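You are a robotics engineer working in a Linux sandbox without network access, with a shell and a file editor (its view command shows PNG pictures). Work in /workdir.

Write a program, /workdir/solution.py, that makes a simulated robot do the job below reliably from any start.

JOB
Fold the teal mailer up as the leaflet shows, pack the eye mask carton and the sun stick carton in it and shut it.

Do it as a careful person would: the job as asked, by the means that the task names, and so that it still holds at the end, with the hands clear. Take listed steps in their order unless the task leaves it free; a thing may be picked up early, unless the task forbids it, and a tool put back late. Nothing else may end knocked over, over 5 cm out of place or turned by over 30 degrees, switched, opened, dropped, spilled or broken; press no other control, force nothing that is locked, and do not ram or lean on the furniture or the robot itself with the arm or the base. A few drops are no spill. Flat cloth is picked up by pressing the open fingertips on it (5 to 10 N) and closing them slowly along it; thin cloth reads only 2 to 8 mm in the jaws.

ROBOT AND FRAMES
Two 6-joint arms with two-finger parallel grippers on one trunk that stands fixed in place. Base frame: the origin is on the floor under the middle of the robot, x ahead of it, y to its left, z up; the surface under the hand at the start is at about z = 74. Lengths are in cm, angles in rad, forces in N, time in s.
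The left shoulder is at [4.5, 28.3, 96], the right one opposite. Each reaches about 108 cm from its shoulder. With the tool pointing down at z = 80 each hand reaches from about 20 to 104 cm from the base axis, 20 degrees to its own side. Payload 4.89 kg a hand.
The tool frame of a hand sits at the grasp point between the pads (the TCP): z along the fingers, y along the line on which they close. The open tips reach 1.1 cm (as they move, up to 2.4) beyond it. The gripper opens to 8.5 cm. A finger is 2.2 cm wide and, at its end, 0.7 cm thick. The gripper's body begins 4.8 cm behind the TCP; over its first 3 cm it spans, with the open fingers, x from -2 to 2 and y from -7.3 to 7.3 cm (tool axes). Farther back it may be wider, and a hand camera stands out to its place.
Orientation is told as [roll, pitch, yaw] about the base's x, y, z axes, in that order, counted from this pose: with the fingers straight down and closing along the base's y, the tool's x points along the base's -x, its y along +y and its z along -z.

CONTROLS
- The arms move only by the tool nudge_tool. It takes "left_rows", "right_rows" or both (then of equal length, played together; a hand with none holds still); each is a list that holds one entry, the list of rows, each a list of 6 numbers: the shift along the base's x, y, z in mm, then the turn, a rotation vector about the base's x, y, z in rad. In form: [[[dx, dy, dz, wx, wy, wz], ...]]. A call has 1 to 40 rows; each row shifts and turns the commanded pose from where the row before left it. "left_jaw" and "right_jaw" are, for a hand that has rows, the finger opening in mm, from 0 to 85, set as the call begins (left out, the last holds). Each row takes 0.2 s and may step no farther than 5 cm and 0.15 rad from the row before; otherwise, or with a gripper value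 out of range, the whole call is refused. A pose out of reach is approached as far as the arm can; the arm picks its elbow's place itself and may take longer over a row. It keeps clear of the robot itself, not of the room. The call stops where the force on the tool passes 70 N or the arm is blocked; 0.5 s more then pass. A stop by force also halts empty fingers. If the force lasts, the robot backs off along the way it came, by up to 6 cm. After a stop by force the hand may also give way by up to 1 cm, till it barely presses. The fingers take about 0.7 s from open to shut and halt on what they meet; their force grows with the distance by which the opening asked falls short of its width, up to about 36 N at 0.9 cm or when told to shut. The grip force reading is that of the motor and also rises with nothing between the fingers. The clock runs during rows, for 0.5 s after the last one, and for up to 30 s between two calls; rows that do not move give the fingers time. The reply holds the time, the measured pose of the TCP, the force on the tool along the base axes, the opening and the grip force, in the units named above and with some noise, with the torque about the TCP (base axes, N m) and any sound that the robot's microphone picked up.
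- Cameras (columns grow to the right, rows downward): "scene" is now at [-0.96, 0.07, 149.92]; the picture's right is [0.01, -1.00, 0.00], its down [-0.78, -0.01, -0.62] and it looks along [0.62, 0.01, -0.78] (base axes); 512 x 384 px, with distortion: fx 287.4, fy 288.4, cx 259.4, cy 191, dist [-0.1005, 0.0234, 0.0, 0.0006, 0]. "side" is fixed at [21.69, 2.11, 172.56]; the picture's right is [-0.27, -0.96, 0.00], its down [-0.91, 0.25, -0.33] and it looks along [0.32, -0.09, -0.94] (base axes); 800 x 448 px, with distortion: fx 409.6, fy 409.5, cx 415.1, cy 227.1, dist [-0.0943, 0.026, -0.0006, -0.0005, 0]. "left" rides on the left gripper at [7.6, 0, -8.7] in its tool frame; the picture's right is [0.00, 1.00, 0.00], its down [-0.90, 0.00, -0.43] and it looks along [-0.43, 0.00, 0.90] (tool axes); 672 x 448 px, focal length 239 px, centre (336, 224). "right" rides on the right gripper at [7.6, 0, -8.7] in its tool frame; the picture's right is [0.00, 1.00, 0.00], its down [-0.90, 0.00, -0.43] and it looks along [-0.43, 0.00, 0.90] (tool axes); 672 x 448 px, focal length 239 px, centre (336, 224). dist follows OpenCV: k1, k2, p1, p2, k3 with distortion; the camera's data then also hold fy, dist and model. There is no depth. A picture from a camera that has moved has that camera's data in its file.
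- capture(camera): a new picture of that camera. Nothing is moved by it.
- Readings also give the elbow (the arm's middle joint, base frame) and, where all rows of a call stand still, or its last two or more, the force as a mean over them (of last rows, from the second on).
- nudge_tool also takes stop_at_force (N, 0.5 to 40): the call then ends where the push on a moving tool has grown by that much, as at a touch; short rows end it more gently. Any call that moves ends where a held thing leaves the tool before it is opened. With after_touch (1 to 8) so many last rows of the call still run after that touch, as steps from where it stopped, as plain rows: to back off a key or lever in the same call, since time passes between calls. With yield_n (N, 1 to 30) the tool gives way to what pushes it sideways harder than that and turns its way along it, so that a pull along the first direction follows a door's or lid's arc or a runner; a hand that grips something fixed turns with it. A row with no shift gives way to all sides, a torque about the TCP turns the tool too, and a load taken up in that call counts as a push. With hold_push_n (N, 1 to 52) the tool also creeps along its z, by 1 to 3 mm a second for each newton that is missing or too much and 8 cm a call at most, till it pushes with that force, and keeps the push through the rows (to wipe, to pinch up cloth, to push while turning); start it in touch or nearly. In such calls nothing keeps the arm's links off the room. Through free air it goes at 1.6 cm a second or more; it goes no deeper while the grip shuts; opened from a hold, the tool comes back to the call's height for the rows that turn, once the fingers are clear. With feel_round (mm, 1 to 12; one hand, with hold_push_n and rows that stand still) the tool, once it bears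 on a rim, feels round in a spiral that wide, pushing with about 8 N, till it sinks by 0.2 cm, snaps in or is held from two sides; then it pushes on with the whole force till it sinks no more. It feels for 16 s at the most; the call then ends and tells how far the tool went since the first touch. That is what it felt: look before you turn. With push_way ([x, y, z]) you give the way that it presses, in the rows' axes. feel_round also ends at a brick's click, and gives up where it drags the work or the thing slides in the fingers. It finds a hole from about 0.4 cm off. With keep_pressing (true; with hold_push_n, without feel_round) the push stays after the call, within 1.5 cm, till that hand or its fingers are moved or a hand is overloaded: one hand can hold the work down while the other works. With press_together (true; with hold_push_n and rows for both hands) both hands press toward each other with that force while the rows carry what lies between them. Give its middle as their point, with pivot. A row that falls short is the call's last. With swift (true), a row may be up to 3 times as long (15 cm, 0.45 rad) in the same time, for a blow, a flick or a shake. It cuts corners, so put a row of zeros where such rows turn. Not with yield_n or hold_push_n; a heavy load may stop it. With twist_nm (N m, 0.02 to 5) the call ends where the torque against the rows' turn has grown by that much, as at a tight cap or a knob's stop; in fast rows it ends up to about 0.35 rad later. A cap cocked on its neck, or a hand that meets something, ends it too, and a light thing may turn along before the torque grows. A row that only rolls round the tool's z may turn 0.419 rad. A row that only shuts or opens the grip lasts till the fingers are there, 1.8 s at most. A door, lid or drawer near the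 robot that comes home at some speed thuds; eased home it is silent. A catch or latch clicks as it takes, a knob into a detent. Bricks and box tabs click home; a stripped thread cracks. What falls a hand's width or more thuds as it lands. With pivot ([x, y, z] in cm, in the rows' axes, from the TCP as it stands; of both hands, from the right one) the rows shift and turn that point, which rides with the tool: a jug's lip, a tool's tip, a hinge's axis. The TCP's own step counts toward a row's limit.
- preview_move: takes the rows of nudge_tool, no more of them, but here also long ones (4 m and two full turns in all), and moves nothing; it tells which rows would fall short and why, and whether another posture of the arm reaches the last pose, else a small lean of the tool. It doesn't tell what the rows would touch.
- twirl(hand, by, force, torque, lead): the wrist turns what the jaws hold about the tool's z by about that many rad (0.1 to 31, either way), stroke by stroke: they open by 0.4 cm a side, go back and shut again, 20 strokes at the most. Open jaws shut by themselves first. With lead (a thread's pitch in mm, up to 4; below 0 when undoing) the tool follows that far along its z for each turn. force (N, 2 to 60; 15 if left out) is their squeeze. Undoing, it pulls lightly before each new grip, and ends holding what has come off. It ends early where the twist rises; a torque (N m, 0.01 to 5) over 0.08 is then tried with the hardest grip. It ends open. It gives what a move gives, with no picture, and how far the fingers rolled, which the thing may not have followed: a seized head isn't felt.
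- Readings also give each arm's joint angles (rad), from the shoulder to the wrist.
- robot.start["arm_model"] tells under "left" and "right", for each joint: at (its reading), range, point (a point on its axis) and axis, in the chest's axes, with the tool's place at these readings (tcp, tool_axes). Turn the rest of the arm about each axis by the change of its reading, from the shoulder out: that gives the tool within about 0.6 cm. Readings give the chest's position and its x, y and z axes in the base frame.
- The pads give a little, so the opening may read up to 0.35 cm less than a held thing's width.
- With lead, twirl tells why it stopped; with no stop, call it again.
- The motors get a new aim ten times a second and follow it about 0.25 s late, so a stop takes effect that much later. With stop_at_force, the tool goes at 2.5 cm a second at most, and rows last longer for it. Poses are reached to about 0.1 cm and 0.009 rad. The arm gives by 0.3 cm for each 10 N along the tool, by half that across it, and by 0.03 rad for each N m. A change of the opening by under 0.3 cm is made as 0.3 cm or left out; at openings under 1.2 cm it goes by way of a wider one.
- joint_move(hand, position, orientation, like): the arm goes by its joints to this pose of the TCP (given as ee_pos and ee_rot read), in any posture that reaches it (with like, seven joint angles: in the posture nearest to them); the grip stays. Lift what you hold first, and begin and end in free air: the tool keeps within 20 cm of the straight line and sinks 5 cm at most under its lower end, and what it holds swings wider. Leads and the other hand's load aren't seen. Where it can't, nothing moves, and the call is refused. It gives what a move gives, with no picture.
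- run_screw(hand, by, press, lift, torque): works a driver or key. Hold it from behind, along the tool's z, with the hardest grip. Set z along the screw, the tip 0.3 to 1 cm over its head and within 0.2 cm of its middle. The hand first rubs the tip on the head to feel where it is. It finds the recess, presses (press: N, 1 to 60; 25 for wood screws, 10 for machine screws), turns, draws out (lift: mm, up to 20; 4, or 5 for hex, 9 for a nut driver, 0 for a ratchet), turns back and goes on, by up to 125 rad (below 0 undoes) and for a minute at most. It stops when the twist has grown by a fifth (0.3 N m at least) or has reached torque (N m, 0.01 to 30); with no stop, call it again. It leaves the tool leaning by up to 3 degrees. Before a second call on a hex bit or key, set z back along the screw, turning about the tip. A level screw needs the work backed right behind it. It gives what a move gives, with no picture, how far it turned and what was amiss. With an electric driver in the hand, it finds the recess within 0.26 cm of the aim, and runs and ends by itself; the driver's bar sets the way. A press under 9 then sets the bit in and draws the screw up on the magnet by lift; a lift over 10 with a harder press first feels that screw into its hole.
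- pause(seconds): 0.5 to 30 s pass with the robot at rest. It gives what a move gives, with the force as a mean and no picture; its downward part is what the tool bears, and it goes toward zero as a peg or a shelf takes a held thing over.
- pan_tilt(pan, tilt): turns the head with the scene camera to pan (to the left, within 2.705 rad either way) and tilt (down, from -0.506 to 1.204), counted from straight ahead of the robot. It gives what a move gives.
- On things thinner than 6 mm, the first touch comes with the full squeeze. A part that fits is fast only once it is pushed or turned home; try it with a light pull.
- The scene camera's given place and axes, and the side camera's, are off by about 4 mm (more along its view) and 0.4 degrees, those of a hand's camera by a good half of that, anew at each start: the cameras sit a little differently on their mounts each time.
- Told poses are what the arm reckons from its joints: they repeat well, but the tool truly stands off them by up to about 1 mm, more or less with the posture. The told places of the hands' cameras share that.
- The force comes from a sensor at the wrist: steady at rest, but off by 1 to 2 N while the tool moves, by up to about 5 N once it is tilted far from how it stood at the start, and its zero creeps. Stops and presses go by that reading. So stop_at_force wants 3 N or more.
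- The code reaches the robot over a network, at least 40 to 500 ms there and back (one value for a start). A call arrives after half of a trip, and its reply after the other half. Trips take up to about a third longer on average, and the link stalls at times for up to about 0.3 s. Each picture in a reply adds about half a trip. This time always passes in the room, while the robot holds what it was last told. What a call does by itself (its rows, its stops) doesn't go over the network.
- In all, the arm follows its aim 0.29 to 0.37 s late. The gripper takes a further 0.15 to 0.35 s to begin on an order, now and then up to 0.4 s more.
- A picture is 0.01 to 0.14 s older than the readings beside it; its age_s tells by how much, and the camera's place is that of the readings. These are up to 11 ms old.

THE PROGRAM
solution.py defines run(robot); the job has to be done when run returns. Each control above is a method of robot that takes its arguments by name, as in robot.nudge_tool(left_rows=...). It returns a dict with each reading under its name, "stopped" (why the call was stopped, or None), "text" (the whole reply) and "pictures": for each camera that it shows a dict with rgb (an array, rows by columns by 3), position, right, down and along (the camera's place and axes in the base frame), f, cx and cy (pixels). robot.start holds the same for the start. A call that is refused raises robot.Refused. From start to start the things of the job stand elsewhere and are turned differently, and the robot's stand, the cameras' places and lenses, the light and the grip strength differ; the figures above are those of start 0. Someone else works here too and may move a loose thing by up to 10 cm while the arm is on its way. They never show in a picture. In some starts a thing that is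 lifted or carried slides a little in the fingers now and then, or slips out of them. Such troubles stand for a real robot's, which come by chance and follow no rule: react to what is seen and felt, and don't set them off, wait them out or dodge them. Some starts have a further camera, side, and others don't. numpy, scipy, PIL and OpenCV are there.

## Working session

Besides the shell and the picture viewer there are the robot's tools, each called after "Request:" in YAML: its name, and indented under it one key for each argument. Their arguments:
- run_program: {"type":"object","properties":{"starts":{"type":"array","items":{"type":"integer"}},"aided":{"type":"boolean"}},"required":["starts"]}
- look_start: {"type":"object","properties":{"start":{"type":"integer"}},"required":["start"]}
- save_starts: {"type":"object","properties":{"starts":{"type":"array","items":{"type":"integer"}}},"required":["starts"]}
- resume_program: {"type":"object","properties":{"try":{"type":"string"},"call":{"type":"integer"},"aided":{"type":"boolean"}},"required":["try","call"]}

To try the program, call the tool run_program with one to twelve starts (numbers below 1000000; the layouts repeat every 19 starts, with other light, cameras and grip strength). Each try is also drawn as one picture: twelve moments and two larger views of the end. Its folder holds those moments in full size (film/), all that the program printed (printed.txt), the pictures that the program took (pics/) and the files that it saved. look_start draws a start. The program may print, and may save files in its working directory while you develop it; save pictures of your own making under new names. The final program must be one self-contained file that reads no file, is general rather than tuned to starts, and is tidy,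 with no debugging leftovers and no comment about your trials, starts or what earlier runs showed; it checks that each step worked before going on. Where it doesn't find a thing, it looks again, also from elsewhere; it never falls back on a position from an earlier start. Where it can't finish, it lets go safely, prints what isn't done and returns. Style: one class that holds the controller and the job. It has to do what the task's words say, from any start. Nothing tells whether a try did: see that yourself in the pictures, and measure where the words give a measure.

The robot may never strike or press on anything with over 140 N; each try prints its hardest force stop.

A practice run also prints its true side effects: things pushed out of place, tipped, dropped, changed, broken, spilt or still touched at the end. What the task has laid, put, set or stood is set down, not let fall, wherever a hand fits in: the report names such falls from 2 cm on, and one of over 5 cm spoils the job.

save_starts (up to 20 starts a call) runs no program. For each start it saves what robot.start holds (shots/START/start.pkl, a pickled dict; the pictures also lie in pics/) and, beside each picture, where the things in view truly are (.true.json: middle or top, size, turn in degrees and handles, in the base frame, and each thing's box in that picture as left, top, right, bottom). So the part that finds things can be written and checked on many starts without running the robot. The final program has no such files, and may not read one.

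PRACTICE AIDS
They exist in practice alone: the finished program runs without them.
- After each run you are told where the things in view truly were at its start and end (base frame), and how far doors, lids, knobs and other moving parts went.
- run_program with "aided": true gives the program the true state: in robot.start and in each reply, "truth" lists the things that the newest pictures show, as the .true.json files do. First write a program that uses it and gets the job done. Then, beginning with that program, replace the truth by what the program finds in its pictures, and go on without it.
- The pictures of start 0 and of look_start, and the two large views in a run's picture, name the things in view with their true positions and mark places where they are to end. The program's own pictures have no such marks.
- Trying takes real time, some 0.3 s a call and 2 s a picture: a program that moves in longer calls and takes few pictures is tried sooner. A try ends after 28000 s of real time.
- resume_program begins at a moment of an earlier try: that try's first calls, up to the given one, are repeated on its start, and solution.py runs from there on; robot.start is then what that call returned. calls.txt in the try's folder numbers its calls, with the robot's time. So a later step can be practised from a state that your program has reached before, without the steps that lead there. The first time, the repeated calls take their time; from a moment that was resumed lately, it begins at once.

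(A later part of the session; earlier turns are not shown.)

```bash
cd /workdir; ls; cat mk.sh; cat devsol.py; cat p1.py
```

```text
__pycache__
c1.py
c10.py
c11.py
c12.py
c13.py
c14.py
c15.py
c16.py
c17.py
c18.py
c19.py
c2.py
c20.py
c3.py
c4.py
c5.py
c6.py
c7.py
c8.py
c9.py
core.py
dev.py
devsol.py
e1.py
f.sh
kin.py
l
lall.sh
lib0.py
lib1.py
looks.py
lrun.py
lsim.py
mailer.py
mk.sh
mock.py
mont.py
old
p1.py
p2.py
p3.py
p4.py
pics
pv.py
pvs.py
runs
shots
solution.py
start0
steps.py
t1.py
t2.py
t3.py
t4.py
t5.py
t6.py
t7.py
tab.py
tab2.py
v
vis.py
cd /workdir; cat p1.py p2.py p3.py p4.py > mailer.py
import sys; sys.path.insert(0,'/workdir')
import dev
def run(robot): dev.real(robot)
"""Folds the flat teal mailer as the leaflet shows, packs both cartons in it and shuts it.

Lengths are in cm and angles in degrees. Most places are told in the mailer's own frame: the origin
is on the table under the middle of its floor, X points to its right and Y towards its lid. Hands
and sides are numbered -1 (left) and 1 (right).
"""
import contextlib
import math
import re

import cv2
import numpy as np
from scipy.linalg import block_diag
from scipy.ndimage import map_coordinates
from scipy.optimize import least_squares
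from scipy.spatial.transform import Rotation

X, Y, Z = np.eye(3)
HANDS = {-1: 'left', 1: 'right'}
DOWN = np.diag([-1., 1., -1.])      # the tool's axes at zero roll, pitch and yaw
TIP = 2.4                           # how far the shut fingertips reach beyond the TCP
CELL = .5                           # the table map's grid ...
GRID = np.stack(np.meshgrid(np.arange(10, 135, CELL), np.arange(-95, 95, CELL), indexing='ij'), -1)

# Panel: its parent, a point on its crease, the crease's axis and its outline in the flat blank.
# A panel of the right side has a mirror image on the left; one in the middle is told by its half.
MIDDLE_PANELS = {
    'floor': (None, (0, 0), X, [(9.3, -4.9), (9.3, 4.9)]),
    'front': ('floor', (0, -4.9), -X, [(9, -10.82), (9, -4.9)]),
    'back': ('floor', (0, 4.9), X, [(9, 4.9), (9, 10.82)]),
    'lid': ('back', (0, 10.82), X, [(8.2, 10.82), (8.2, 20.27)]),
    'tuck': ('lid', (0, 20.27), X, [(7.8, 20.27), (7.8, 23.5), (7.2, 24.9), (5.8, 25.52)])}
SIDE_PANELS = {
    'front ear': ('front', (8.98, 0), -Y, [(9, -5.3), (13.5, -5.3), (13.5, -9), (11, -10.6), (9, -10.6)]),
    'back ear': ('back', (8.98, 0), -Y, [(9, 5.3), (13.5, 5.3), (13.5, 9), (11, 10.6), (9, 10.6)]),
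    'outer wall': ('floor', (9.32, 0), -Y, [(9.32, -5.05), (15.23, -5.05), (15.23, 5.05), (9.32, 5.05)]),
    'wall top': ('outer wall', (15.23, 0), -Y, [(15.23, -4.65), (15.9, -4.65), (15.9, 4.65), (15.23, 4.65)]),
    'inner wall': ('wall top', (15.9, 0), -Y, [(15.9, -4.6), (21.62, -4.35), (21.62, 4.35), (15.9, 4.6)]),
    'wing': ('lid', (8.2, 0), -Y, [(8.2, 11.15), (10, 11.65), (12, 13.5), (13.2, 15.2), (13.2, 17.5),
                                   (11.5, 18.8), (8.2, 19.7)])}
CORNER = np.array([13.5, 5.05, 0])      # the inner corner between a side wall and an ear
INSET = 1.5                             # the floor's middle lies this far from the table's edge for folding
RUN_UP = 7                              # the length of the last push to that place
# Carton: its colour, length and width. Both are 1.8 high; they are packed in this order.
CARTONS = {'eye mask carton': ('green', 11.5, 5.2), 'sun stick carton': ('orange', 9.5, 3.)}


def sin(angle):
    return math.sin(math.radians(angle))


def cos(angle):
    return math.cos(math.radians(angle))


def wrap(angle, period=360):
    return (angle + period / 2) % period - period / 2


def unit(vector):
    return np.asarray(vector, float) / np.linalg.norm(vector)


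def turn(axis, angle):
    return cv2.Rodrigues(unit(axis) * math.radians(angle))[0]


def blend(a, b, share):
    return Rotation.from_rotvec(Rotation.from_matrix(b @ a.T).as_rotvec() * share).as_matrix() @ a


def lean(tilt, toward, camera):
    """A tool whose wrist leans by tilt toward one azimuth (0 is +X, 90 is +Y), its camera at another."""
    return turn([-sin(toward), cos(toward), 0], tilt) @ turn(Z, camera + 180) @ DOWN


def side(k, azimuth):
    """An azimuth of the right side, mirrored for the left."""
    return azimuth if k > 0 else 180 - azimuth


def bulge(tool, normal):
    """How far the shut fingertips stand out from their middle along a normal."""
    return 1.1 * abs(tool[:, 0] @ normal) + .7 * abs(tool[:, 1] @ normal)


def touching(point, tool, normal=Z, gap=0.):
    """The pose in which the shut fingertips touch a face at a point."""
    return np.array(point, float) + normal * (bulge(tool, normal) + gap), tool


def opened(point, tool, width):
    """The pose that has a point midway between the fingertips of open jaws, which reach less far."""
    return np.array(point, float) + tool[:, 2] * (5.72 - math.sqrt(5.75 ** 2 - (width / 2 - .55) ** 2)), tool


def levering(edge, normal, tool, depth, gap=0.):
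    """The pose in which the shut fingers bear on a flap's face, reaching by depth past its edge."""
    fingers = tool[:, 2]
    across = fingers @ normal
    if across > 0:
        return touching(edge + fingers * depth, tool, unit(normal - fingers * across), .15 + gap)
    return touching(edge + unit(fingers - normal * across) * depth, tool, normal, .15 + gap)


def panels(folds):
    """The mailer's panels as polygons in its frame, folded by the angles given under their names."""
    flat = {name: (parent, point, axis, half + [(-x, y) for x, y in half[::-1]])
            for name, (parent, point, axis, half) in MIDDLE_PANELS.items()}
    for k, hand in HANDS.items():
        for name, (parent, point, axis, outline) in SIDE_PANELS.items():
            flat[f'{hand} {name}'] = (parent if parent in MIDDLE_PANELS else f'{hand} {parent}',
                                      (k * point[0], 0), k * axis, [(k * x, y) for x, y in outline])
    frames, polygons = {None: (np.eye(3), .15 * Z)}, []
    for name, (parent, point, axis, outline) in flat.items():
        axes, origin = frames[parent]
        folded = axes @ turn(axis, folds.get(name, 0))
        origin = origin + (axes - folded)[:, :2] @ point
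        frames[name] = folded, origin
        polygons.append(origin + np.array(outline) @ folded[:, :2].T)
    return polygons


def along_outline(polygon, spacing):
    """Points along a polygon's edges, as weights of its corners."""
    corners = np.eye(len(polygon))
    return np.vstack([np.linspace(corners[i - 1], corners[i], endpoint=False,
                                  num=math.ceil(np.linalg.norm(polygon[i] - polygon[i - 1]) / spacing))
                      for i in range(len(polygon))])


def placed(points, poses):
    """Points of the mailer's frame in the base frame, for poses (x, y, table height, yaw)."""
    poses = np.asarray(poses, float)[..., None, :]
    c, s = np.cos(np.radians(poses[..., 3])), np.sin(np.radians(poses[..., 3]))
    x, y, z = np.asarray(points, float).T
    return poses[..., :3] + np.stack([c * x - s * y, s * x + c * y, z + 0 * c], -1)


def distance_to(mask):
    return cv2.distanceTransform((~mask).astype(np.uint8), cv2.DIST_L2, cv2.DIST_MASK_PRECISE)


def despeckled(mask, size):
    return cv2.morphologyEx(mask.astype(np.uint8), cv2.MORPH_OPEN, np.ones((size, size))) > 0


def sample(image, pixels, outside=0):
    """An image's values at (column, row) places."""
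    column, row = np.moveaxis(np.rint(pixels).astype(int), -1, 0)
    inside = (column >= 0) & (column < image.shape[1]) & (row >= 0) & (row < image.shape[0])
    return np.where(inside, image[row * inside, column * inside], outside)


def on_map(layer, points):
    """A layer of the table map at places in the base frame."""
    return sample(layer, (np.asarray(points)[..., 1::-1] - GRID[0, 0, ::-1]) / CELL)


class MailerPacker:
    def __init__(self, robot):
        self.robot = robot
        self.reading = robot.start
        self.aim = {k: self.measured(k) for k in HANDS}
        self.pose = np.array([0, 0, 74., -90])      # the mailer: x, y, table height, yaw
        self.folds = {}                             # its creases' angles
        self.wood = {k: np.array([.22, -.26]) for k in HANDS}
        self.camera_error = {k: np.zeros(3) for k in HANDS}
        self.edge = self.table = self.clutter = None
        self.cartons = {}                           # where each was last seen: x, y, yaw
        self.carrying = None
        self.clicks = 0

    # ---- Moving ----

    def measured(self, k):
        hand = HANDS[k]
        return (np.array(self.reading[hand + '_ee_pos'], float),
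                Rotation.from_euler('xyz', self.reading[hand + '_ee_rot']).as_matrix() @ DOWN)

    def to_base(self, tip, tool):
        """The TCP's pose for a pose of the shut fingertips in the mailer's frame."""
        axes = turn(Z, self.pose[3])
        return self.pose[:3] + axes @ (np.array(tip, float) - tool[:, 2] * TIP), axes @ tool

    def to_mailer(self, tcp, tool):
        axes = turn(Z, self.pose[3])
        return axes.T @ (tcp + tool[:, 2] * TIP - self.pose[:3]), axes.T @ tool

    def width(self, k):
        return self.reading[HANDS[k] + '_width']

    def load(self, k):
        """The force with which this hand presses down."""
        return self.reading[HANDS[k] + '_force'][2]

    @staticmethod
    def coordinates(k, tcp, tool):
        """A pose as its place, its lean and its roll, the roll within the range of this wrist."""
        tilt = np.cross(-Z, tool[:, 2]) / np.sinc(math.acos(np.clip(-tool[2, 2], -1, 1)) / math.pi)
        camera = cv2.Rodrigues(-tilt)[0] @ tool[:, 0]
        roll = 20 * k + wrap(math.degrees(math.atan2(-camera[1], -camera[0])) - 20 * k)
        return np.r_[tcp, tilt, math.radians(roll)]

    def rows(self, paths, step, swing):
        """Each hand's poses row by row along its path, and the number of the leg that each row is on."""
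        poses, legs = {k: [self.aim[k]] for k in paths}, []
        for leg in range(max(map(len, paths.values()))):
            ends = {k: (self.coordinates(k, *poses[k][-1]), self.coordinates(k, *path[min(leg, len(path) - 1)]))
                    for k, path in paths.items()}
            count = math.ceil(max(max(np.linalg.norm((b - a)[:3]) / step, 1.05 * np.linalg.norm((b - a)[3:]) / swing, 1)
                                  for a, b in ends.values()))
            legs += [leg] * count
            for k, (a, b) in ends.items():
                poses[k] += [(q[:3], cv2.Rodrigues(q[3:6])[0] @ turn(Z, math.degrees(q[6])) @ DOWN)
                             for q in np.linspace(a, b, count + 1)[1:]]
        return poses, legs

    def move(self, paths, jaws=None, step=4.5, swing=.13):
        """Leads the hands together through their lists of TCP poses, by step cm or swing rad a row."""
        poses, legs = self.rows(paths, step, swing)
        for first in range(0, len(legs), 40):
            order = {HANDS[k] + '_jaw': 10 * width for k, width in (jaws or {}).items()}
            for k, path in poses.items():
                order[HANDS[k] + '_rows'] = [[
                    np.r_[10 * (b[0] - a[0]), Rotation.from_matrix(b[1] @ a[1].T).as_rotvec()].tolist()
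                    for a, b in zip(path[first:], path[first + 1:first + 41])]]
            self.reading = self.robot.nudge_tool(**order)
            text, stop = self.reading['text'], self.reading['stopped']
            self.clicks += 'click' in text
            short = [k for k in paths if f'{HANDS[k]} hand out of reach' in text]
            if not stop and not short:
                self.aim.update({k: path[:first + 41][-1] for k, path in poses.items()})
                continue
            rest = {k: [self.aim[k]] for k in HANDS if stop}
            self.aim.update({k: self.measured(k) for k in (HANDS if stop else paths)})
            if stop and ('held thing' not in stop or self.carrying):
                raise InterruptedError(stop)
            # A flap that slides off open fingers is reported as lost, too. A pose out of reach is left out.
            leg = legs[first + int(re.search(r'row (\d+)', stop or text)[1]) - 1]
            for k, path in paths.items():
                rest[k] = path[leg + 1:] or [self.aim[k]] if k in short else path[leg:] or path[-1:]
            if any(leg + 1 < len(path) or k not in short for k, path in paths.items()):
                self.move(rest, jaws, step, swing)
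            return

    def go(self, k, *path, jaw=None, **pace):
        """Leads one hand through fingertip poses in the mailer's frame."""
        self.move({k: [self.to_base(*pose) for pose in path]}, None if jaw is None else {k: jaw}, **pace)

    def go_both(self, left, right, jaws=None, **pace):
        self.move({k: [self.to_base(*pose) for pose in path] for k, path in ((-1, left), (1, right))}, jaws, **pace)

    def here(self, k):
        return self.to_mailer(*self.aim[k])

    def shift(self, k, *steps, **pace):
        tip, tool = self.here(k)
        self.go(k, *[(tip + offset, tool) for offset in np.cumsum(steps, axis=0)], **pace)

    def jaw(self, k, width):
        self.move({k: [self.aim[k]] * 4}, {k: width})

    def wait(self, seconds):
        self.reading = self.robot.pause(seconds=seconds)

    def settle(self, *hands):
        """Takes the poses at which free hands have come to rest as their aims, so that no offset builds up."""
        self.wait(.5)
        self.aim.update({k: self.measured(k) for k in hands})

    def withdraw(self, places):
        """Lifts the hands straight up, then takes them to these places (x, y, height above the table)."""
        paths = {}
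        for k, (x, y, height) in places.items():
            tcp, tool = self.aim[k]
            paths[k] = [(np.r_[tcp[:2], max(tcp[2], self.pose[2] + 16)], tool),
                        (np.array([x, y, self.pose[2] + height]), DOWN)]
        self.move(paths, {k: 0 for k in places})
        self.settle(*places)
```

```bash
cd /workdir; cat p3.py
```

```text
    # ---- Handling the cartons ----

    def carton_gap(self, name, points):
        """How far places on the table are from a carton."""
        x, y, yaw = self.cartons[name]
        local = abs((points[..., :2] - (x, y)) @ turn(Z, yaw)[:2, :2]) - np.array(CARTONS[name][1:]) / 2
        return np.linalg.norm(np.maximum(local, 0), axis=-1)

    def seek_carton(self, name):
        if not any(self.find_carton(name, views) for views in self.look_over_table()):
            raise RuntimeError(f'the {name} could not be found')

    def over_carton(self, name, place, roll, height):
        """The TCP's pose when the carton in the jaws has its bottom at this height over the table."""
        tip, tool = opened([*place[:2], self.pose[2] + height + .8], turn(Z, roll) @ DOWN, CARTONS[name][2])
        return tip + TIP * Z, tool

    def pick_up(self, name):
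        """Takes a carton by its long sides, after a last look from just above it. Gives the hand."""
        width = CARTONS[name][2]
        for _ in range(6):
            place = self.cartons[name]
            if self.folds and np.all(abs((place[:2] - self.pose[:2]) @ turn(Z, self.pose[3])[:2, :2]) < (10, 6)):
                raise RuntimeError(f'the {name} is caught on the mailer')
            k = 1 if place[1] < self.pose[1] else -1
            tcp, tool = self.over_carton(name, place, 50 * k + wrap(place[2] - 50 * k, 180), 6)
            above = [(np.r_[tcp[:2], self.aim[k][0][2]], tool)] if self.aim[k][0][2] > tcp[2] + 5 else []
            self.move({k: above + [(tcp, tool)]}, {k: min(8.5, width + 3.5)})
            if not self.find_carton(name, [self.view(k)]):
                self.seek_carton(name)
                continue
            change = self.cartons[name] - place
            if np.linalg.norm(change[:2]) > 1.5 or abs(wrap(change[2], 180)) > 10:
                continue
            place, roll = self.cartons[name], 50 * k + wrap(place[2] - 50 * k, 180) + wrap(change[2], 180)
            unloaded = self.load(k)
            self.move({k: [self.over_carton(name, place, roll, height) for height in (2.5, .7)]}, step=2)
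            if self.load(k) - unloaded < 4:
                self.move({k: [self.over_carton(name, place, roll, 0)]})
                self.jaw(k, width - .5)
                if abs(self.width(k) - width) < .4 and abs(self.offset_in_jaws(name, k)) < 1.6:
                    self.carrying = k
                    return k
            self.jaw(k, min(8.5, width + 3.5))
            self.move({k: [self.over_carton(name, place, roll, 6)]})
        raise RuntimeError(f'the {name} could not be gripped')

    def carry(self, name, k, path, **pace):
        """Carries the carton along TCP poses. If it gets lost, opens the jaws and says False."""
        try:
            self.move({k: path}, **pace)
            if abs(self.width(k) - CARTONS[name][2]) < .4:
                return True
        except InterruptedError as stop:
            if 'held thing' not in str(stop):
                raise
        self.carrying = None
        return False

    def set_aside(self, name, swept):
        """Moves a carton to the nearest bare place that is well clear of the blank's way."""
        room = np.hypot(*CARTONS[name][1:]) / 2
        for _ in range(3):
            k = self.pick_up(name)
            place = self.cartons[name]
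            spare = np.min([distance_to(swept) * CELL - room - 3.5, distance_to(self.clutter) * CELL - room - 3,
                            distance_to(~self.table) * CELL - room - 2.5,
                            *(self.carton_gap(other, GRID) - room - 4 for other in CARTONS if other != name),
                            88 - self.stretch(k, GRID), k * (self.pose[1] - GRID[..., 1])], axis=0)
            merit = 20 * np.minimum(spare, 0) - np.linalg.norm(GRID - place[:2], axis=-1)
            spot = GRID.reshape(-1, 2)[merit.argmax()]
            roll = math.degrees(self.coordinates(k, *self.aim[k])[-1])
            path = [self.over_carton(name, place, roll, 2.2), self.over_carton(name, spot, 0, 2.2)]
            if self.carry(name, k, path, step=3) and self.carry(name, k, [self.over_carton(name, spot, 0, 0)], step=.6):
                self.carrying = None
                self.jaw(k, min(8.5, CARTONS[name][2] + 2))
                self.move({k: [self.over_carton(name, spot, 0, 9)]})
                if self.find_carton(name, [self.view(k)]):
                    return
            self.seek_carton(name)
        raise RuntimeError(f'the {name} could not be set aside')

    def make_room(self, path):
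        """Sets aside any carton that lies in the mailer's way or close to its last pose."""
        swept, last = self.sweep(path), self.sweep(path[-1:])
        for name in CARTONS:
            if self.carton_gap(name, GRID[swept]).min() < 1.2 or self.carton_gap(name, GRID[last]).min() < 2.7:
                self.set_aside(name, swept)

    # ---- Putting the blank at the table's edge, where fingers can get under its flaps ----

    @staticmethod
    def stretch(k, points):
        """How far places are from the axis about which this arm swings."""
        return np.linalg.norm(points[..., :2] - (6, -42 * k), axis=-1)

    def sweep(self, poses):
        """The part of the table map that the mailer covers in these poses."""
        covered = np.zeros(GRID.shape[:2], np.uint8)
        for polygon in panels(self.folds):
            for corners in placed(polygon, poses):
                cv2.fillPoly(covered, [np.rint((corners[:, 1::-1] - GRID[0, 0, ::-1]) / CELL).astype(np.int32)], 1)
        return covered > 0

    def inset(self, points):
        """How far places are behind the table's front edge."""
        return points[..., 0] - self.edge[0] - self.edge[1] * points[..., 1]

    def folding_place(self, y):
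        return np.array([self.edge[0] + self.edge[1] * y + INSET, y, self.pose[2],
                         self.pose[3] + wrap(-90 - math.degrees(math.atan(self.edge[1])) - self.pose[3])])

    def packing_place(self):
        """Wholly on the table, but within reach."""
        place = self.folding_place(0)
        return place + (np.clip(62 - place[0], 5.7, 8.5), 0, 0, 0)

    @staticmethod
    def cage(yaw):
        """The two opposite inner corners of the blank that lie most to the left and the right."""
        corner = min((CORNER * (i, j, 1) for i in HANDS for j in HANDS), key=lambda c: (turn(Z, yaw) @ c)[1])
        return {k: k * corner for k in HANDS}

    def plan_slide(self):
        """Poses that lead the blank to its folding place clear of other things, and of the cartons if they can.

        Gives them, how many of them make the next stroke, and the corners to hold in it."""
        first, square = self.pose, self.folding_place(0)[3]
        regrip = square + math.copysign(88, first[3] - square) if abs(first[3] - square) > 98 else square
        cages = self.cage((first[3] + regrip) / 2), self.cage((regrip + square) / 2)
        outline = np.vstack([along_outline(p, 3) @ p for p in panels({})])
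        outline = outline[np.maximum(abs(outline[:, 0]) - 9.4, abs(outline[:, 1] - 5) - 15.5) > 0]
        room = distance_to(self.clutter) * CELL

        def poses(plan):
            goal = self.folding_place(np.clip(plan[0], -2, 2))
            last = goal + (RUN_UP, 0, 0, 0)
            shares = np.sort(np.clip(plan[1:3] / 30 + (.3, .7), 0, 1))
            bends = [first + (last - first) * share + (*offset, 0, 0) for share, offset in zip(shares, (plan[3:5], plan[5:]))]
            keys = [first, *bends, last]
            return np.vstack([*(np.linspace(a, b, 12, endpoint=False) for a, b in zip(keys, keys[1:])), last, goal])

        def costs(paths):
            points = placed(outline, paths)
            early = (abs(paths[:, :-1, 3:] - square) > abs(regrip - square))
            tight = np.maximum(0, 3 - np.where(on_map(self.table, points), on_map(room, points), 3)).max(-1)[:, :-1]
            tight += np.maximum(0, 7 - self.inset(placed([(0, 5, 0)], paths[:, :-1])[:, :, 0]))
            for k in HANDS:
                finger = np.where(early, *(placed([1.12 * cage[k]], paths[:, :-1])[:, :, 0] for cage in cages))
                tight += np.maximum(0, 2 - self.inset(finger)) + np.maximum(0, self.stretch(k, finger) - 88)
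                tight += np.maximum(0, 7 - on_map(room, finger)) / 3
            gaps = np.array([self.carton_gap(name, points).min(-1) for name in CARTONS])
            in_way = (gaps.min(-1) < 2) | (gaps[..., -1] < 3.5)
            length = np.linalg.norm(np.diff(paths[..., :2], axis=1), axis=-1).sum(-1)
            return 10 * tight.sum(-1) + 40 * in_way.sum(0) + length + abs(paths[:, -1, 1])

        random, best = np.random.default_rng(0), np.zeros(7)
        for spread in (9, 9, 6, 4, 2.5, 1.5):
            plans = best + spread * random.normal(size=(300, 7)) * np.linspace(0, 1.3, 300)[:, None]
            best = plans[costs(np.array([poses(plan) for plan in plans])).argmin()]
        path = poses(best)
        count = len(path) - 1 if regrip == square else 1 + np.argmax(abs(path[:, 3] - square) <= 88)
        return path, count, cages[0]

    def stroke(self, corners, path):
        """Slides the blank through poses with a fingertip in each of two inner corners.

        Says False, with the blank untouched, if it or a carton no longer lies where it was seen."""
        tool = lean(0, 0, 90 * round((180 - (path[0][3] + path[-1][3]) / 2) / 90))
        table = {k: self.pose[2] for k in HANDS}

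        def lead(stations, **pace):
            paths = {k: [] for k in HANDS}
            for pose, gap, height in stations:
                for k, corner in corners.items():
                    tip = corner + np.sign(corner) * (bulge(tool, X) + gap, bulge(tool, Y) + gap, 0)
                    paths[k].append((np.r_[placed([tip], pose)[0, :2], table[k] + height + TIP], turn(Z, pose[3]) @ tool))
            self.move(paths, {k: 0 for k in HANDS}, **pace)

        lead([(path[0], 1.2, 20), (path[0], 1.2, 5)])
        views, cartons = self.views(), dict(self.cartons)
        if not self.locate(views, {}, (), 0, 0) or np.linalg.norm((self.pose - path[0]) / (1, 1, 1, 2)) > 2 or any(
                self.find_carton(name, views) and math.dist(self.cartons[name][:2], cartons[name][:2]) > 2.5 for name in CARTONS):
            return False
        lead([(self.pose, 1.2, 1)])
        unloaded = {k: self.load(k) for k in HANDS}
        for _ in range(8):
            lead([(self.pose, 1.2, -.2)], step=.6)
            short = [k for k in HANDS if self.load(k) - unloaded[k] < 2]
            table.update({k: table[k] - .15 if k in short else self.measured(k)[0][2] - TIP for k in HANDS})
            if not short:
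                break
        if short or abs(table[-1] - table[1]) > .27:
            return False
        self.pose[2] = (table[-1] + table[1]) / 2
        lead([(self.pose, 1.2, -.12), (self.pose, .05, -.12)], step=.5)
        lead([(pose, .05, -.12) for pose in path[1:]], step=1.5, swing=.09)
        self.pose = np.r_[path[-1][:2], self.pose[2], path[-1][3]]
        tips = {k: self.to_mailer(*self.measured(k))[0] for k in HANDS}
        lead([(self.pose, .6, .2), (self.pose, .8, 3)], step=1)
        if corners[-1][1] == corners[1][1]:
            lag = (tips[-1] + tips[1]) / 2 - (0, CORNER[1] + bulge(tool, Y), 0)
            self.pose[:2] = placed([lag], self.pose)[0, :2]
            self.pose[3] += math.degrees((tips[1] - tips[-1])[1] / (tips[1] - tips[-1])[0])
        return True

    def calibrate(self, views):
        """Corrects the cameras' told places by the blank, whose pose the fingers have just felt."""
        fits = [self.fit_mailer([view], self.pose, {}) for view in views]
        if any(misfit > .2 or np.linalg.norm((pose - self.pose) / (1, 1, 1, 2)) > 1.3 for pose, _, misfit in fits):
            return False
        for k, view, (pose, _, _) in zip(HANDS, views, fits):
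            self.camera_error[k][:2] += (self.pose - pose)[:2]
            view['eye'][:2] += (self.pose - pose)[:2]
        return True

    def place_blank(self):
        self.survey()
        for _ in range(9):
            goal = self.folding_place(self.pose[1])
            lined_up = abs(goal[3] - self.pose[3]) < 5 and abs(goal[1]) < 3.2 and self.pose[0] > goal[0]
            if lined_up:
                path, count, corners = np.linspace(self.pose, goal, 12), 12, {k: CORNER * (k, 1, 1) for k in HANDS}
            else:
                path, count, corners = self.plan_slide()
            self.make_room(path)
            if not self.attempt(self.stroke, corners, path[:count]):
                self.survey()
                continue
            views = self.look_at_mailer()
            if lined_up and self.calibrate(views) and self.find_edge(views, 2) and abs(self.inset(self.pose) - INSET) < .8:
                return
            if not self.locate(views, {}):
                self.survey()
        raise RuntimeError("the blank could not be slid to the table's edge")
```

```bash
cd /workdir; cat p4.py
```

```text
    # ---- Folding. Card springs back by about half, so each crease is bent far past its place. ----

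    @staticmethod
    def behind_wall(e, angle, x, radius, tool, depth, gap=0.):
        """Fingers on the outside of the back (e = 1) or front (e = -1) wall, raised by angle."""
        point = np.array([x, e * (4.9 + radius * cos(angle)), .15 + radius * sin(angle)])
        return levering(point, np.array([0, e * sin(angle), -cos(angle)]), tool, depth, gap)

    def raise_back_wall(self):
        """The left hand rocks the blank over the table's edge, so that the right gets under the lid."""
        holder, lifter, edge, width = lean(18, 180, 0), lean(50, 25, 205), -self.inset(self.pose), 6.6

        def rock(angle, height):
            axes = turn(X, angle)
            return opened(edge * Y + axes @ (-1, 1.1, .64 + height), axes @ holder, width)

        def lift(angle, x=7.7, radius=18):
            return self.behind_wall(1, angle, x, radius, lifter, 3.2)

        under = lift(25, radius=18.3)[0]
        self.go_both([((-8, edge, 12), holder), rock(0, 1.5)],
                     [((14, 22.3, 14), lean(10, 0, 230)), (under + (6, 2.5, 0), lifter)], {-1: width, 1: 0})
        self.go_both([rock(0, -.5), rock(20, -.5)], [(under + (5, 2, -2), lifter)], step=.7, swing=.07)
        self.go(1, (under - 2 * Z, lifter), (under, lifter), step=2)
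        self.go(-1, rock(10, -.5), rock(-1, -.52), step=.5, swing=.06)
        self.go(1, *map(lift, (30, 40, 50, 60, 67, 74)), step=3)
        self.wait(3)
        self.go(1, *map(lift, (60, 45, 28)), lift(28, 17, 20), step=3)
        self.shift(-1, 3.5 * Z)

    def raise_front_wall(self):
        """The front wall overhangs the table, so the right hand gets under it from the front."""
        holder, lifter = lean(25, 170, 260), lean(26, 270, 360)

        def lift(angle, gap=0.):
            return self.behind_wall(-1, angle, 2.5, 5.92, lifter, np.interp(angle, (90, 140), (1.7, 1.3)), gap)

        self.go_both([touching((-9, 0, 12), holder), touching((-2.5, 2.3, 1.5), holder)],
                     [((14, -10, 16), lifter), ((2.5, -12.7, 3), lifter)], {-1: 0, 1: 0})
        self.go_both([touching((-2.5, 2.3, -1.1), holder)], [((2.5, -11.7, -1.3), lifter)], step=2)
        self.go(1, lift(0, .3), *map(lift, range(10, 141, 10)), lift(140, -.5), step=1.5)
        self.wait(6)
        self.go(1, *map(lift, (120, 95, 65)), ((8, -10, 9), lifter), step=2)
        self.shift(-1, 9 * Z)

    def bend_back_wall(self):
        """Bends the half-raised back wall over the floor, while the left hand holds the side flap down."""
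        holder, lifter, pusher = lean(20, 180, 180), lean(50, 25, 205), lean(20, 50, 250)
        low = np.clip(self.folds['back'] - 4, 19, 30)

        def lift(angle, x=7.7, radius=18):
            return self.behind_wall(1, angle, x, radius, lifter, 3.2)

        def push(angle, x, radius, share, depth, gap=0.):
            return self.behind_wall(1, angle, x, radius, blend(lifter, pusher, share), depth, gap)

        self.go_both([((-14, 1.6, 9), holder), opened((-16.5, 1.6, 5), holder, 4.6), opened((-16.5, 1.6, 1.5), holder, 4.6)],
                     [((24, 5, 18), lean(10, 0, 250)), lift(low, 17, 20)], {-1: 4.6, 1: 0})
        self.go(-1, opened((-16.5, 1.6, -.35), holder, 4.6), step=.6)
        self.go(1, lift(low), step=2.5)
        self.go(1, *map(lift, range(40, 111, 10)), push(122, 6, 15, .4, 2), push(130, 3, 10, .8, 1),
                push(135, 0, 6, 1, .5), push(140, -1, 5.5, 1, .5, -.3), step=3)
        self.wait(6)
        self.go(1, push(130, 3, 10, .8, 1), push(115, 6, 15, .5, 2), *map(lift, (100, 85, 72)), lift(72, 19, 20), step=3)
        self.shift(-1, 11 * Z)

    def raise_walls(self):
        if self.folds.get('front', 0) < 70:
            self.raise_front_wall()
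        self.bend_back_wall()

    def fold_ears(self, k):
        """Bends both ears of one side inward, while the other hand presses on the floor.

        That opens the walls a little, so each is nudged back: the front one itself, the back one by the wing."""
        holder, pushers = lean(14, side(-k, -22), side(-k, -45)), {1: lean(50, side(k, 0), 270), -1: lean(50, side(k, 15), 270)}

        def push(e, angle, gap=0.):
            up, inward = np.array([0, e * cos(83), sin(83)]), np.array([0, -e * sin(83), cos(83)])
            point = (k * 8.98, e * 4.9, .15) + 1.8 * up + 3 * (k * X * cos(angle) + inward * sin(angle))
            return touching(point, pushers[e], k * X * sin(angle) - inward * cos(angle), .15 + gap)

        def nudge(e, angle, out=0.):
            x, radius = (10.5, 11) if e > 0 else (8, 4.3)
            return self.behind_wall(e, angle, k * (x + out), radius, pushers[e], 0)

        way_in = [((-k * 18, -3, 14), holder), ((-k * 6, -.5, 11), holder), touching((-k * 3, .6, 1.5), holder)]
        self.go(-k, *way_in, jaw=0)
        self.go(-k, touching((-k * 3, .6, -1), holder), step=1)
        for e in (1, -1):
            start, tool = push(e, 0, 1.5)
            self.go(k, (start + (k * 9, 0, 7), tool), (start + (k * 4, 0, .5), tool), (start, tool), jaw=0)
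            self.go(k, *[push(e, angle) for angle in range(0, 141, 20)], push(e, 140, -.7), step=1.2)
            self.wait(4)
            self.go(k, *[push(e, angle) for angle in (115, 90, 65)], (push(e, 65)[0] + (k * 4, 0, 2), tool), step=2)
        if k > 0:
            for e in (-1, 1):
                self.go(k, nudge(e, 90, 6), nudge(e, 66, 6), nudge(e, 66))
                self.go(k, nudge(e, 87.5 - e), nudge(e, 87.5 - e), nudge(e, 72), nudge(e, 72, 6), step=1.2)
        self.shift(k, (k * 4, 0, 5))
        self.go(-k, *way_in[::-1])

    def pinch(self, k, y, z, tilt):
        """Comes down astride the ears or the rolled wall of one side and shuts the jaws on them."""
        tip, tool = np.array([k * 8.98, y, z]), lean(tilt, 270, 270)
        self.go(k, opened(tip - 10 * tool[:, 2] + k * X, tool, 3.2), opened(tip - 5.5 * tool[:, 2], tool, 3.2), jaw=3.2)
        self.go(k, opened(tip, tool, 3.2), step=2.5)
        if self.load(k) > 12:
            raise InterruptedError(f'felt its {HANDS[k]} fingers land on the mailer')
        self.jaw(k, 0)
        self.go(k, (tip, tool))

    def grip_side(self, k):
        """Holds the box down by a rolled wall."""
        self.pinch(k, -1.6, 3, 15)
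        self.shift(k, -.25 * Z)

    def drag(self, k, pose):
        """Slides the box to a pose with the hand that holds it."""
        tip, tool = self.here(k)
        self.pose = pose
        self.go(k, (tip + .1 * Z, tool), (tip, tool), step=1.5)

    def offer_flap(self, k):
        """The other hand turns the box a little, so that this side's flap overhangs the table well."""
        self.drag(-k, self.folding_place(self.pose[1]) - (0, 0, 0, 2 * k))

    def stand_walls_up(self):
        """Holds the front and back walls upright by their left ears, pinched together and pushed down."""
        def height():
            return self.to_mailer(*self.measured(-1))[0][2]

        self.pinch(-1, .1, 1.7, 6)
        self.offer_flap(1)
        goal = height() - 4.9 * math.radians(np.clip(90 - (self.folds['front'] + self.folds['back']) / 2, 3, 9))
        while height() > goal + .13:
            if self.load(-1) > 38:
                raise RuntimeError('the front and back walls could not be stood upright')
            self.shift(-1, -np.clip(height() - goal, .15, .25) * Z)
        self.shift(-1, (height() - .25 - self.here(-1)[0][2]) * Z)

    def release_side(self, k):
        self.jaw(k, 3)
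        tip, tool = self.here(k)
        self.shift(k, tool[:, 2] * (8.5 - tip[2]) / tool[2, 2], (k * 9, -1, 4))

    def roll_side(self, k):
        """Raises a side wall, rolls it in over the ears and presses it home till its tab clicks."""
        lifter = lean(35, side(k, 0), side(k, 180))
        off_table = np.clip(-2.3 - self.inset(placed([k * 23 * X], self.pose))[0], -4.1, -3.3)

        def lift(angle, gap=0.):
            edge = np.array([k * (9.32 + 12.3 * cos(angle)), off_table, .15 + 12.3 * sin(angle)])
            return levering(edge, np.array([k * sin(angle), 0, -cos(angle)]), lifter, np.interp(angle, (0, 30), (1.05, 2.3)), gap)

        def inner_finger(x, z, tilt, width=4):
            tool = turn(X, 5) @ lean(tilt, side(k, 0), 270)
            return opened(np.array([k * x, -.3, z]) + tool[:, 1] * np.sign(tool[0, 1]) * k * (width / 2 + .35), tool, width)

        def push(angle, off=1.1, width=4):
            return inner_finger(9.32 + 10.3 * cos(angle) + off * sin(angle), .15 + 10.3 * sin(angle) - off * cos(angle), 32, width)

        start, upright, clicks = lift(0, .3)[0], lean(5, 270, 270), self.clicks
        self.go(k, (start + (k * 3, 0, 9), lifter), (start + (k * 2.4, 0, 3), lifter), jaw=0)
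        self.go(k, (start + (k * 2.2, 0, 0), lifter), (start, lifter), *map(lift, range(10, 61, 10)), step=1.5)
        self.go(k, push(72, 1.2, 0))
        self.go(k, push(75), push(75), push(80), push(88, .7), step=1, jaw=4)
        self.go(k, inner_finger(8.4, 9.8, 32), inner_finger(7.1, 8.8, 32), inner_finger(6.4, 7.6, 30), inner_finger(5.9, 6, 16), step=1)
        for overdrive in (.55, .75, .9):
            self.go(k, inner_finger(5.7, 3.8, 0), inner_finger(5.8, 1.3, 0), step=.8)
            for width in (2.6, 1.6, .7):
                self.go(k, *[opened((k * (9.4 - width / 2), -.3, 1.3), upright, width)] * 5, jaw=width)
            if self.width(k) > 1.3:
                self.go(k, *[inner_finger(5.8, 1.3, 0)] * 4, jaw=4)
                continue
            self.shift(k, -.7 * Z, step=.3)
            self.jaw(k, 3)
            self.go(k, ((k * 9, -.8, 8), upright))
            self.go(k, *[((k * 9, -.8, 7.2), upright)] * 2, jaw=0)
            self.go(k, ((k * 9, -.8, 6.3 - overdrive), upright), step=.5)
            self.go(k, ((k * 9, -.8, 8.5), upright))
            if self.clicks > clicks:
                return
            self.go(k, *[inner_finger(5.9, 8, 0)] * 3, jaw=4)
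        raise RuntimeError(f'the {HANDS[k]} wall did not click home')

    def roll_right_side(self):
        self.stand_walls_up()
        self.roll_side(1)
        self.release_side(-1)

    def roll_left_side(self):
        self.grip_side(1)
        self.offer_flap(-1)
        self.roll_side(-1)
        self.shift(-1, (-9, 0, 3))
        self.drag(1, self.packing_place())
        self.release_side(1)

    def fold_wing(self, k):
        """Pushes a wing round with the rear finger, then pinches it nearly flat to the lid."""
        tool, width = lean(62, side(k, 0), side(k, 180)), 5

        def push(angle, gap=0.):
            turned = turn(Z, k * np.interp(angle, (0, 80), (45, 0))) @ tool
            normal, rear = np.array([k * sin(angle), cos(angle), 0]), turned[:, 1] * np.sign(turned[1, 1])
            point = np.array([k * (8.2 + 3.6 * cos(angle)), 5 - 3.6 * sin(angle) - .3 * cos(angle), 9.3])
            stand_off = 1.1 * abs(turned[:, 0] @ normal) + .35 * abs(rear @ normal) + .15 + gap
            return opened(point + normal * stand_off + rear * (width / 2 + .35), turned, width)

        start, pinch = push(0, 2), [opened((k * 5, 4.4, 9.3), tool, 1.3)] * 4
        self.go(k, (start[0] + (k * 10, -6, 5), tool), (start[0] + (k * 7, 0, 1), tool), start, jaw=width)
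        self.go(k, *map(push, (0, 20, 40, 60, 80, 100, 115)), opened((k * 5, 4.4, 9.3), tool, width), step=1.3)
        self.go(k, *pinch, jaw=1.3)
        self.wait(6)
        self.go(k, *pinch, *map(push, (115, 95, 70)), (push(70)[0] + (k * 5, 0, 2), tool), jaw=width, step=1.5)
        self.go(k, ((k * 17, -3, 14), lean(15, 270, 270)))

    @staticmethod
    def on_lid(lid, along, tuck=0., out=0.):
        """The point that lies along the lid from its hinge, and from there out along the tuck flap."""
        return (0, 4.95, 6.07) + turn(X, lid) @ Z * along + turn(X, lid + tuck) @ Z * out

    def fold_tuck(self):
        """Pinches the tuck flap and bends it forward, and by it the lid back, out of the way of packing."""
        tool = lean(20, 0, 0)

        def grip(lid, tuck, out=3.2):
            return self.on_lid(lid, 9.45, tuck, out) + 2.5 * X, turn(X, lid + tuck) @ tool

        self.go(1, ((17, 0, 24), tool), opened(*grip(-1, 0, 8), 4), jaw=4)
        self.go(1, opened(*grip(-1, 0), 4), step=2.5)
        self.jaw(1, 0)
        self.go(1, *[grip(-7 * i, 10.8 * i) for i in range(1, 11)], *[grip(-70 + 8.25 * i, 108 - 12 * i) for i in range(1, 5)])
        self.jaw(1, 4)
        self.go(1, opened(*grip(-37, 60, 9), 4), ((17, 3, 26), lean(0, 0, 315)))

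    def fold_lid_flaps(self):
        for k in HANDS:
            self.grip_side(-k)
            self.fold_wing(k)
            if k > 0:
                self.fold_tuck()
            self.release_side(-k)

    # ---- Packing and shutting ----

    def is_packed(self, name, views):
        """Whether the carton shows inside the box, and not over its side walls."""
        colour, length, width = CARTONS[name]

        def areas(xs, z):
            points = placed([(x, y, z) for x in xs for y in np.arange(-4, 4.1, .5)], self.pose)
            return [sample(despeckled(view[colour], 3), self.project(view, points)).sum() / 4 for view in views]

        return max(areas(np.arange(-7, 7.1, .5), 3)) > .25 * length * width and min(areas((-9.2, -8.7, 8.7, 9.2), 6.2)) < .6

    def put_in(self, name, height):
        """Carries a carton in over a side wall, in front of the wing, and sets it down at this height."""
        k, width = self.pick_up(name), CARTONS[name][2]

        def at(x, y, bottom):
            return self.to_base(*opened((x, y, bottom + .8), lean(0, 0, side(k, 0)), width))

        tcp, tool = self.aim[k]
        x, y, _ = self.to_mailer(tcp, tool)[0]
        way_in = [at(k * 19, -3.3, 2.2), at(k * 17, -3.3, 7.2), at(0, -3.3, 7.2), at(0, -.3, 7.2)]
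        if not self.carry(name, k, [(tcp + 2.2 * Z, tool), at(k * max(19, k * x), y, 2.2), *way_in], step=3):
            return
        x = -k * np.clip(self.offset_in_jaws(name, k), -3, 3)
        if self.carry(name, k, [at(x, -.3, 7.2), at(x, -.3, height)], step=1):
            self.carrying = None
            self.jaw(k, width + .3)
            self.move({k: [at(x, -.3, 7.2), *way_in[2:0:-1]]})

    def shut_lid(self):
        """The left hand bears on its side wall; the right, astride lid and tuck flap, steers the flap in."""
        holder, upright, width = lean(38, 180, 270), lean(0, 0, 0), 4.2

        def outside(lid, along, tuck=0., out=0.):
            return self.on_lid(lid, along, tuck, out) + turn(X, lid + tuck) @ Y * .15 - X

        def finger(point, tilt, offset):
            return opened(point + turn(X, tilt) @ Y * offset, turn(X, tilt) @ upright, width)

        def steer(lid, tuck, tilt=0):
            """The front fingertip bears on the flap, with its outer edge at first and then with its inner."""
            point = outside(lid, 9.45, tuck, np.interp(tuck, (75, 105), (3.7, 3.2)))
            return finger(point, tilt, width / 2 + np.interp(lid + tuck, (70, 110), (.7, 0)))

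        def press(lid, tilt):
            return finger(outside(lid, 6.8), tilt, -width / 2)

        rest = np.array([-8.75, -1.5, 6.62])
        self.go(-1, (rest + (-6, -2, 5), holder), (rest + 1.2 * Z, holder), jaw=0)
        self.go(-1, (rest - Z, holder), step=.6)
        start, tool = steer(self.folds['lid'] - 10, 45)
        self.go(1, ((16, 8, 28), upright), (start + (0, 1, 7), tool), (start + Y, tool), jaw=width)
        self.settle(1)
        self.go(1, steer(-25, 50), steer(-10, 57), steer(5, 62), steer(20, 68), steer(32, 74), step=1.5)
        self.go(1, steer(39, 84), steer(43, 98), steer(45, 111, 2), steer(48, 119, 4), steer(55, 120, 10), steer(61, 119, 16),
                steer(66, 113, 22), press(73, 14), press(78, -5), step=.7)
        self.shift(-1, (-.5, 0, 2.5), (-8, -2, 5))
        self.go(1, press(97, -12), step=.4)
        self.wait(3)
        if self.load(1) > 24:
            raise InterruptedError('felt something block the lid')
        self.shift(1, 1.5 * Z, 3 * Z, step=1)
        self.go(1, *[((0, -3, 8), upright)] * 2, jaw=0)
        self.go(1, ((0, -3, 5.6), upright), step=.5)
        self.wait(4)
        self.shift(1, 2 * Z, 6 * Z, step=1.5)

    # ---- The job ----

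    def let_go(self):
        """Sets down what is carried, opens any pinch and lifts both hands clear."""
        self.aim = {k: self.measured(k) for k in HANDS}
        k, self.carrying = self.carrying, None
        if k:
            down = [[0, 0, -5, 0, 0, 0]] * 30
            self.reading = self.robot.nudge_tool(**{HANDS[k] + '_rows': [down]}, stop_at_force=7)
            self.aim = {k: self.measured(k) for k in HANDS}
        for k in HANDS:
            if self.width(k) > .12:
                self.jaw(k, min(8.5, self.width(k) + 1))
            tcp, tool = self.aim[k]
            self.move({k: [(tcp - 8 * tool[:, 2] + 2 * Z, tool), (np.r_[tcp[:2] - 8 * tool[:2, 2], self.pose[2] + 32], tool)]})

    def push_by_flaps(self, goal):
        """Slides the mailer toward a pose with a fingertip on the front or back edge of each flat side flap."""
        def station(k, pose, gap, height):
            e = 1 if self.inset(placed([k * 17.5 * X], self.pose))[0] > INSET else -1
            tcp = placed([(k * 17.5, e * (5.25 + gap), height + TIP)], pose)[0]
            return tcp, turn(Z, pose[3]) @ lean(0, 0, side(k, 0))

        self.move({k: [station(k, self.pose, 1, height) for height in (20, 3)] for k in HANDS})
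        self.move({k: [station(k, self.pose, 1, -.1), *(station(k, pose, 0, -.1) for pose in np.linspace(self.pose, goal, 8)),
                       station(k, goal, 1, 3)] for k in HANDS}, step=1)
        self.pose = goal

    def put_back(self):
        """Brings the mailer back to where it is worked on, if it has been shifted."""
        for _ in range(4):
            boxed = 'left outer wall' in self.folds
            goal = self.packing_place() if boxed else self.folding_place(self.pose[1])
            if not boxed:
                self.make_room([self.pose, goal])
            if np.linalg.norm((goal - self.pose) / (1, 1, 1, 5)) < (3 if boxed else 1.2):
                return
            if 'right outer wall' in self.folds:
                self.grip_side(1)
                self.drag(1, goal)
                self.release_side(1)
            else:
                self.push_by_flaps(goal)
            if not self.locate(self.look_at_mailer(), self.folds):
                break
        raise RuntimeError('the mailer could not be brought back to its place')

    def attempt(self, action, *arguments):
        """Does an action and gives its result. If the robot has to stop in it, lets go and gives None."""
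        try:
            return action(*arguments)
        except InterruptedError as stop:
            print(f'Looking again, as the robot {stop}.')
            return self.let_go()

    def fold(self, action, creases):
        """Does a fold till the pictures show it. Each crease has its angle, then any limits to check."""
        before, expected = self.folds, {name: angles[0] for name, angles in creases.items()}
        limits = {name: angles[1:] for name, angles in creases.items() if angles[1:]}
        for _ in range(3):
            self.put_back()
            self.attempt(action)
            views = self.look_at_mailer()
            if not self.locate(views, {**before, **expected}, limits) and not self.locate(views, before, limits):
                break
            if expected.keys() <= self.folds.keys() and all(low < self.folds[name] < high for name, (low, high) in limits.items()) \
                    and not any(self.lies_flat(views, name) for name in expected if name.endswith(('ear', 'outer wall', 'tuck'))):
                return
            self.folds = {**before, **{name: self.folds[name] for name in limits}}
        raise RuntimeError('the fold does not look as it should')

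    def pack(self, name, height):
        for _ in range(4):
            self.put_back()
            self.attempt(self.put_in, name, height)
            views = self.look_at_mailer()
            if not self.locate(views, self.folds, ['lid']):
                break
            if self.is_packed(name, views):
                return
            self.seek_carton(name)
        raise RuntimeError(f'the {name} could not be put in')

    def steps(self):
        def fold(action, creases):
            return lambda: self.fold(action, creases)

        def ears(k, angle, least):
            walls = dict.fromkeys(('front', 'back'), (angle, least, 100))
            return fold(lambda: self.fold_ears(k), {**walls, **{f'{HANDS[k]} {wall} ear': (87,) for wall in walls}})

        def rolled(k):
            return {**dict.fromkeys(('front', 'back'), (90, 75, 105)),
                    **{f'{HANDS[k]} {part}': (90,) for part in ('outer wall', 'wall top', 'inner wall')}}

        wings = {f'{hand} wing': (99, 75, 130) for hand in HANDS.values()}
        return [
            ("put the blank at the table's edge", self.place_blank),
            ('raise the back wall', fold(self.raise_back_wall, dict(back=(27, 18, 60), lid=(0, -12, 12)))),
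            ('crease the front and back walls', fold(self.raise_walls, dict(front=(83, 72, 105), back=(82, 72, 105)))),
            ('fold the left ears in', ears(-1, 75, 60)),
            ('fold the right ears in', ears(1, 81, 74)),
            ('roll the right wall in', fold(self.roll_right_side, rolled(1))),
            ('roll the left wall in', fold(self.roll_left_side, rolled(-1))),
            ('fold the wings and the tuck flap', fold(self.fold_lid_flaps, dict(lid=(-29, -55, -12), tuck=(49,), **wings))),
            ('pack the eye mask carton', lambda: self.pack('eye mask carton', 1.3)),
            ('pack the sun stick carton', lambda: self.pack('sun stick carton', 2.15)),
            ('shut the lid', fold(self.shut_lid, dict(lid=(91, 70, 105), tuck=(88,))))]

    def run(self):
        steps = self.steps()
        try:
            while steps:
                steps[0][1]()
                steps.pop(0)
            print('The mailer is folded, packed and shut.')
        except (RuntimeError, InterruptedError, self.robot.Refused) as trouble:
            print(f'Stopped: {trouble}. Not done:', '; '.join(name for name, _ in steps))
            with contextlib.suppress(InterruptedError, self.robot.Refused):
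                self.let_go()


def run(robot):
    MailerPacker(robot).run()
```

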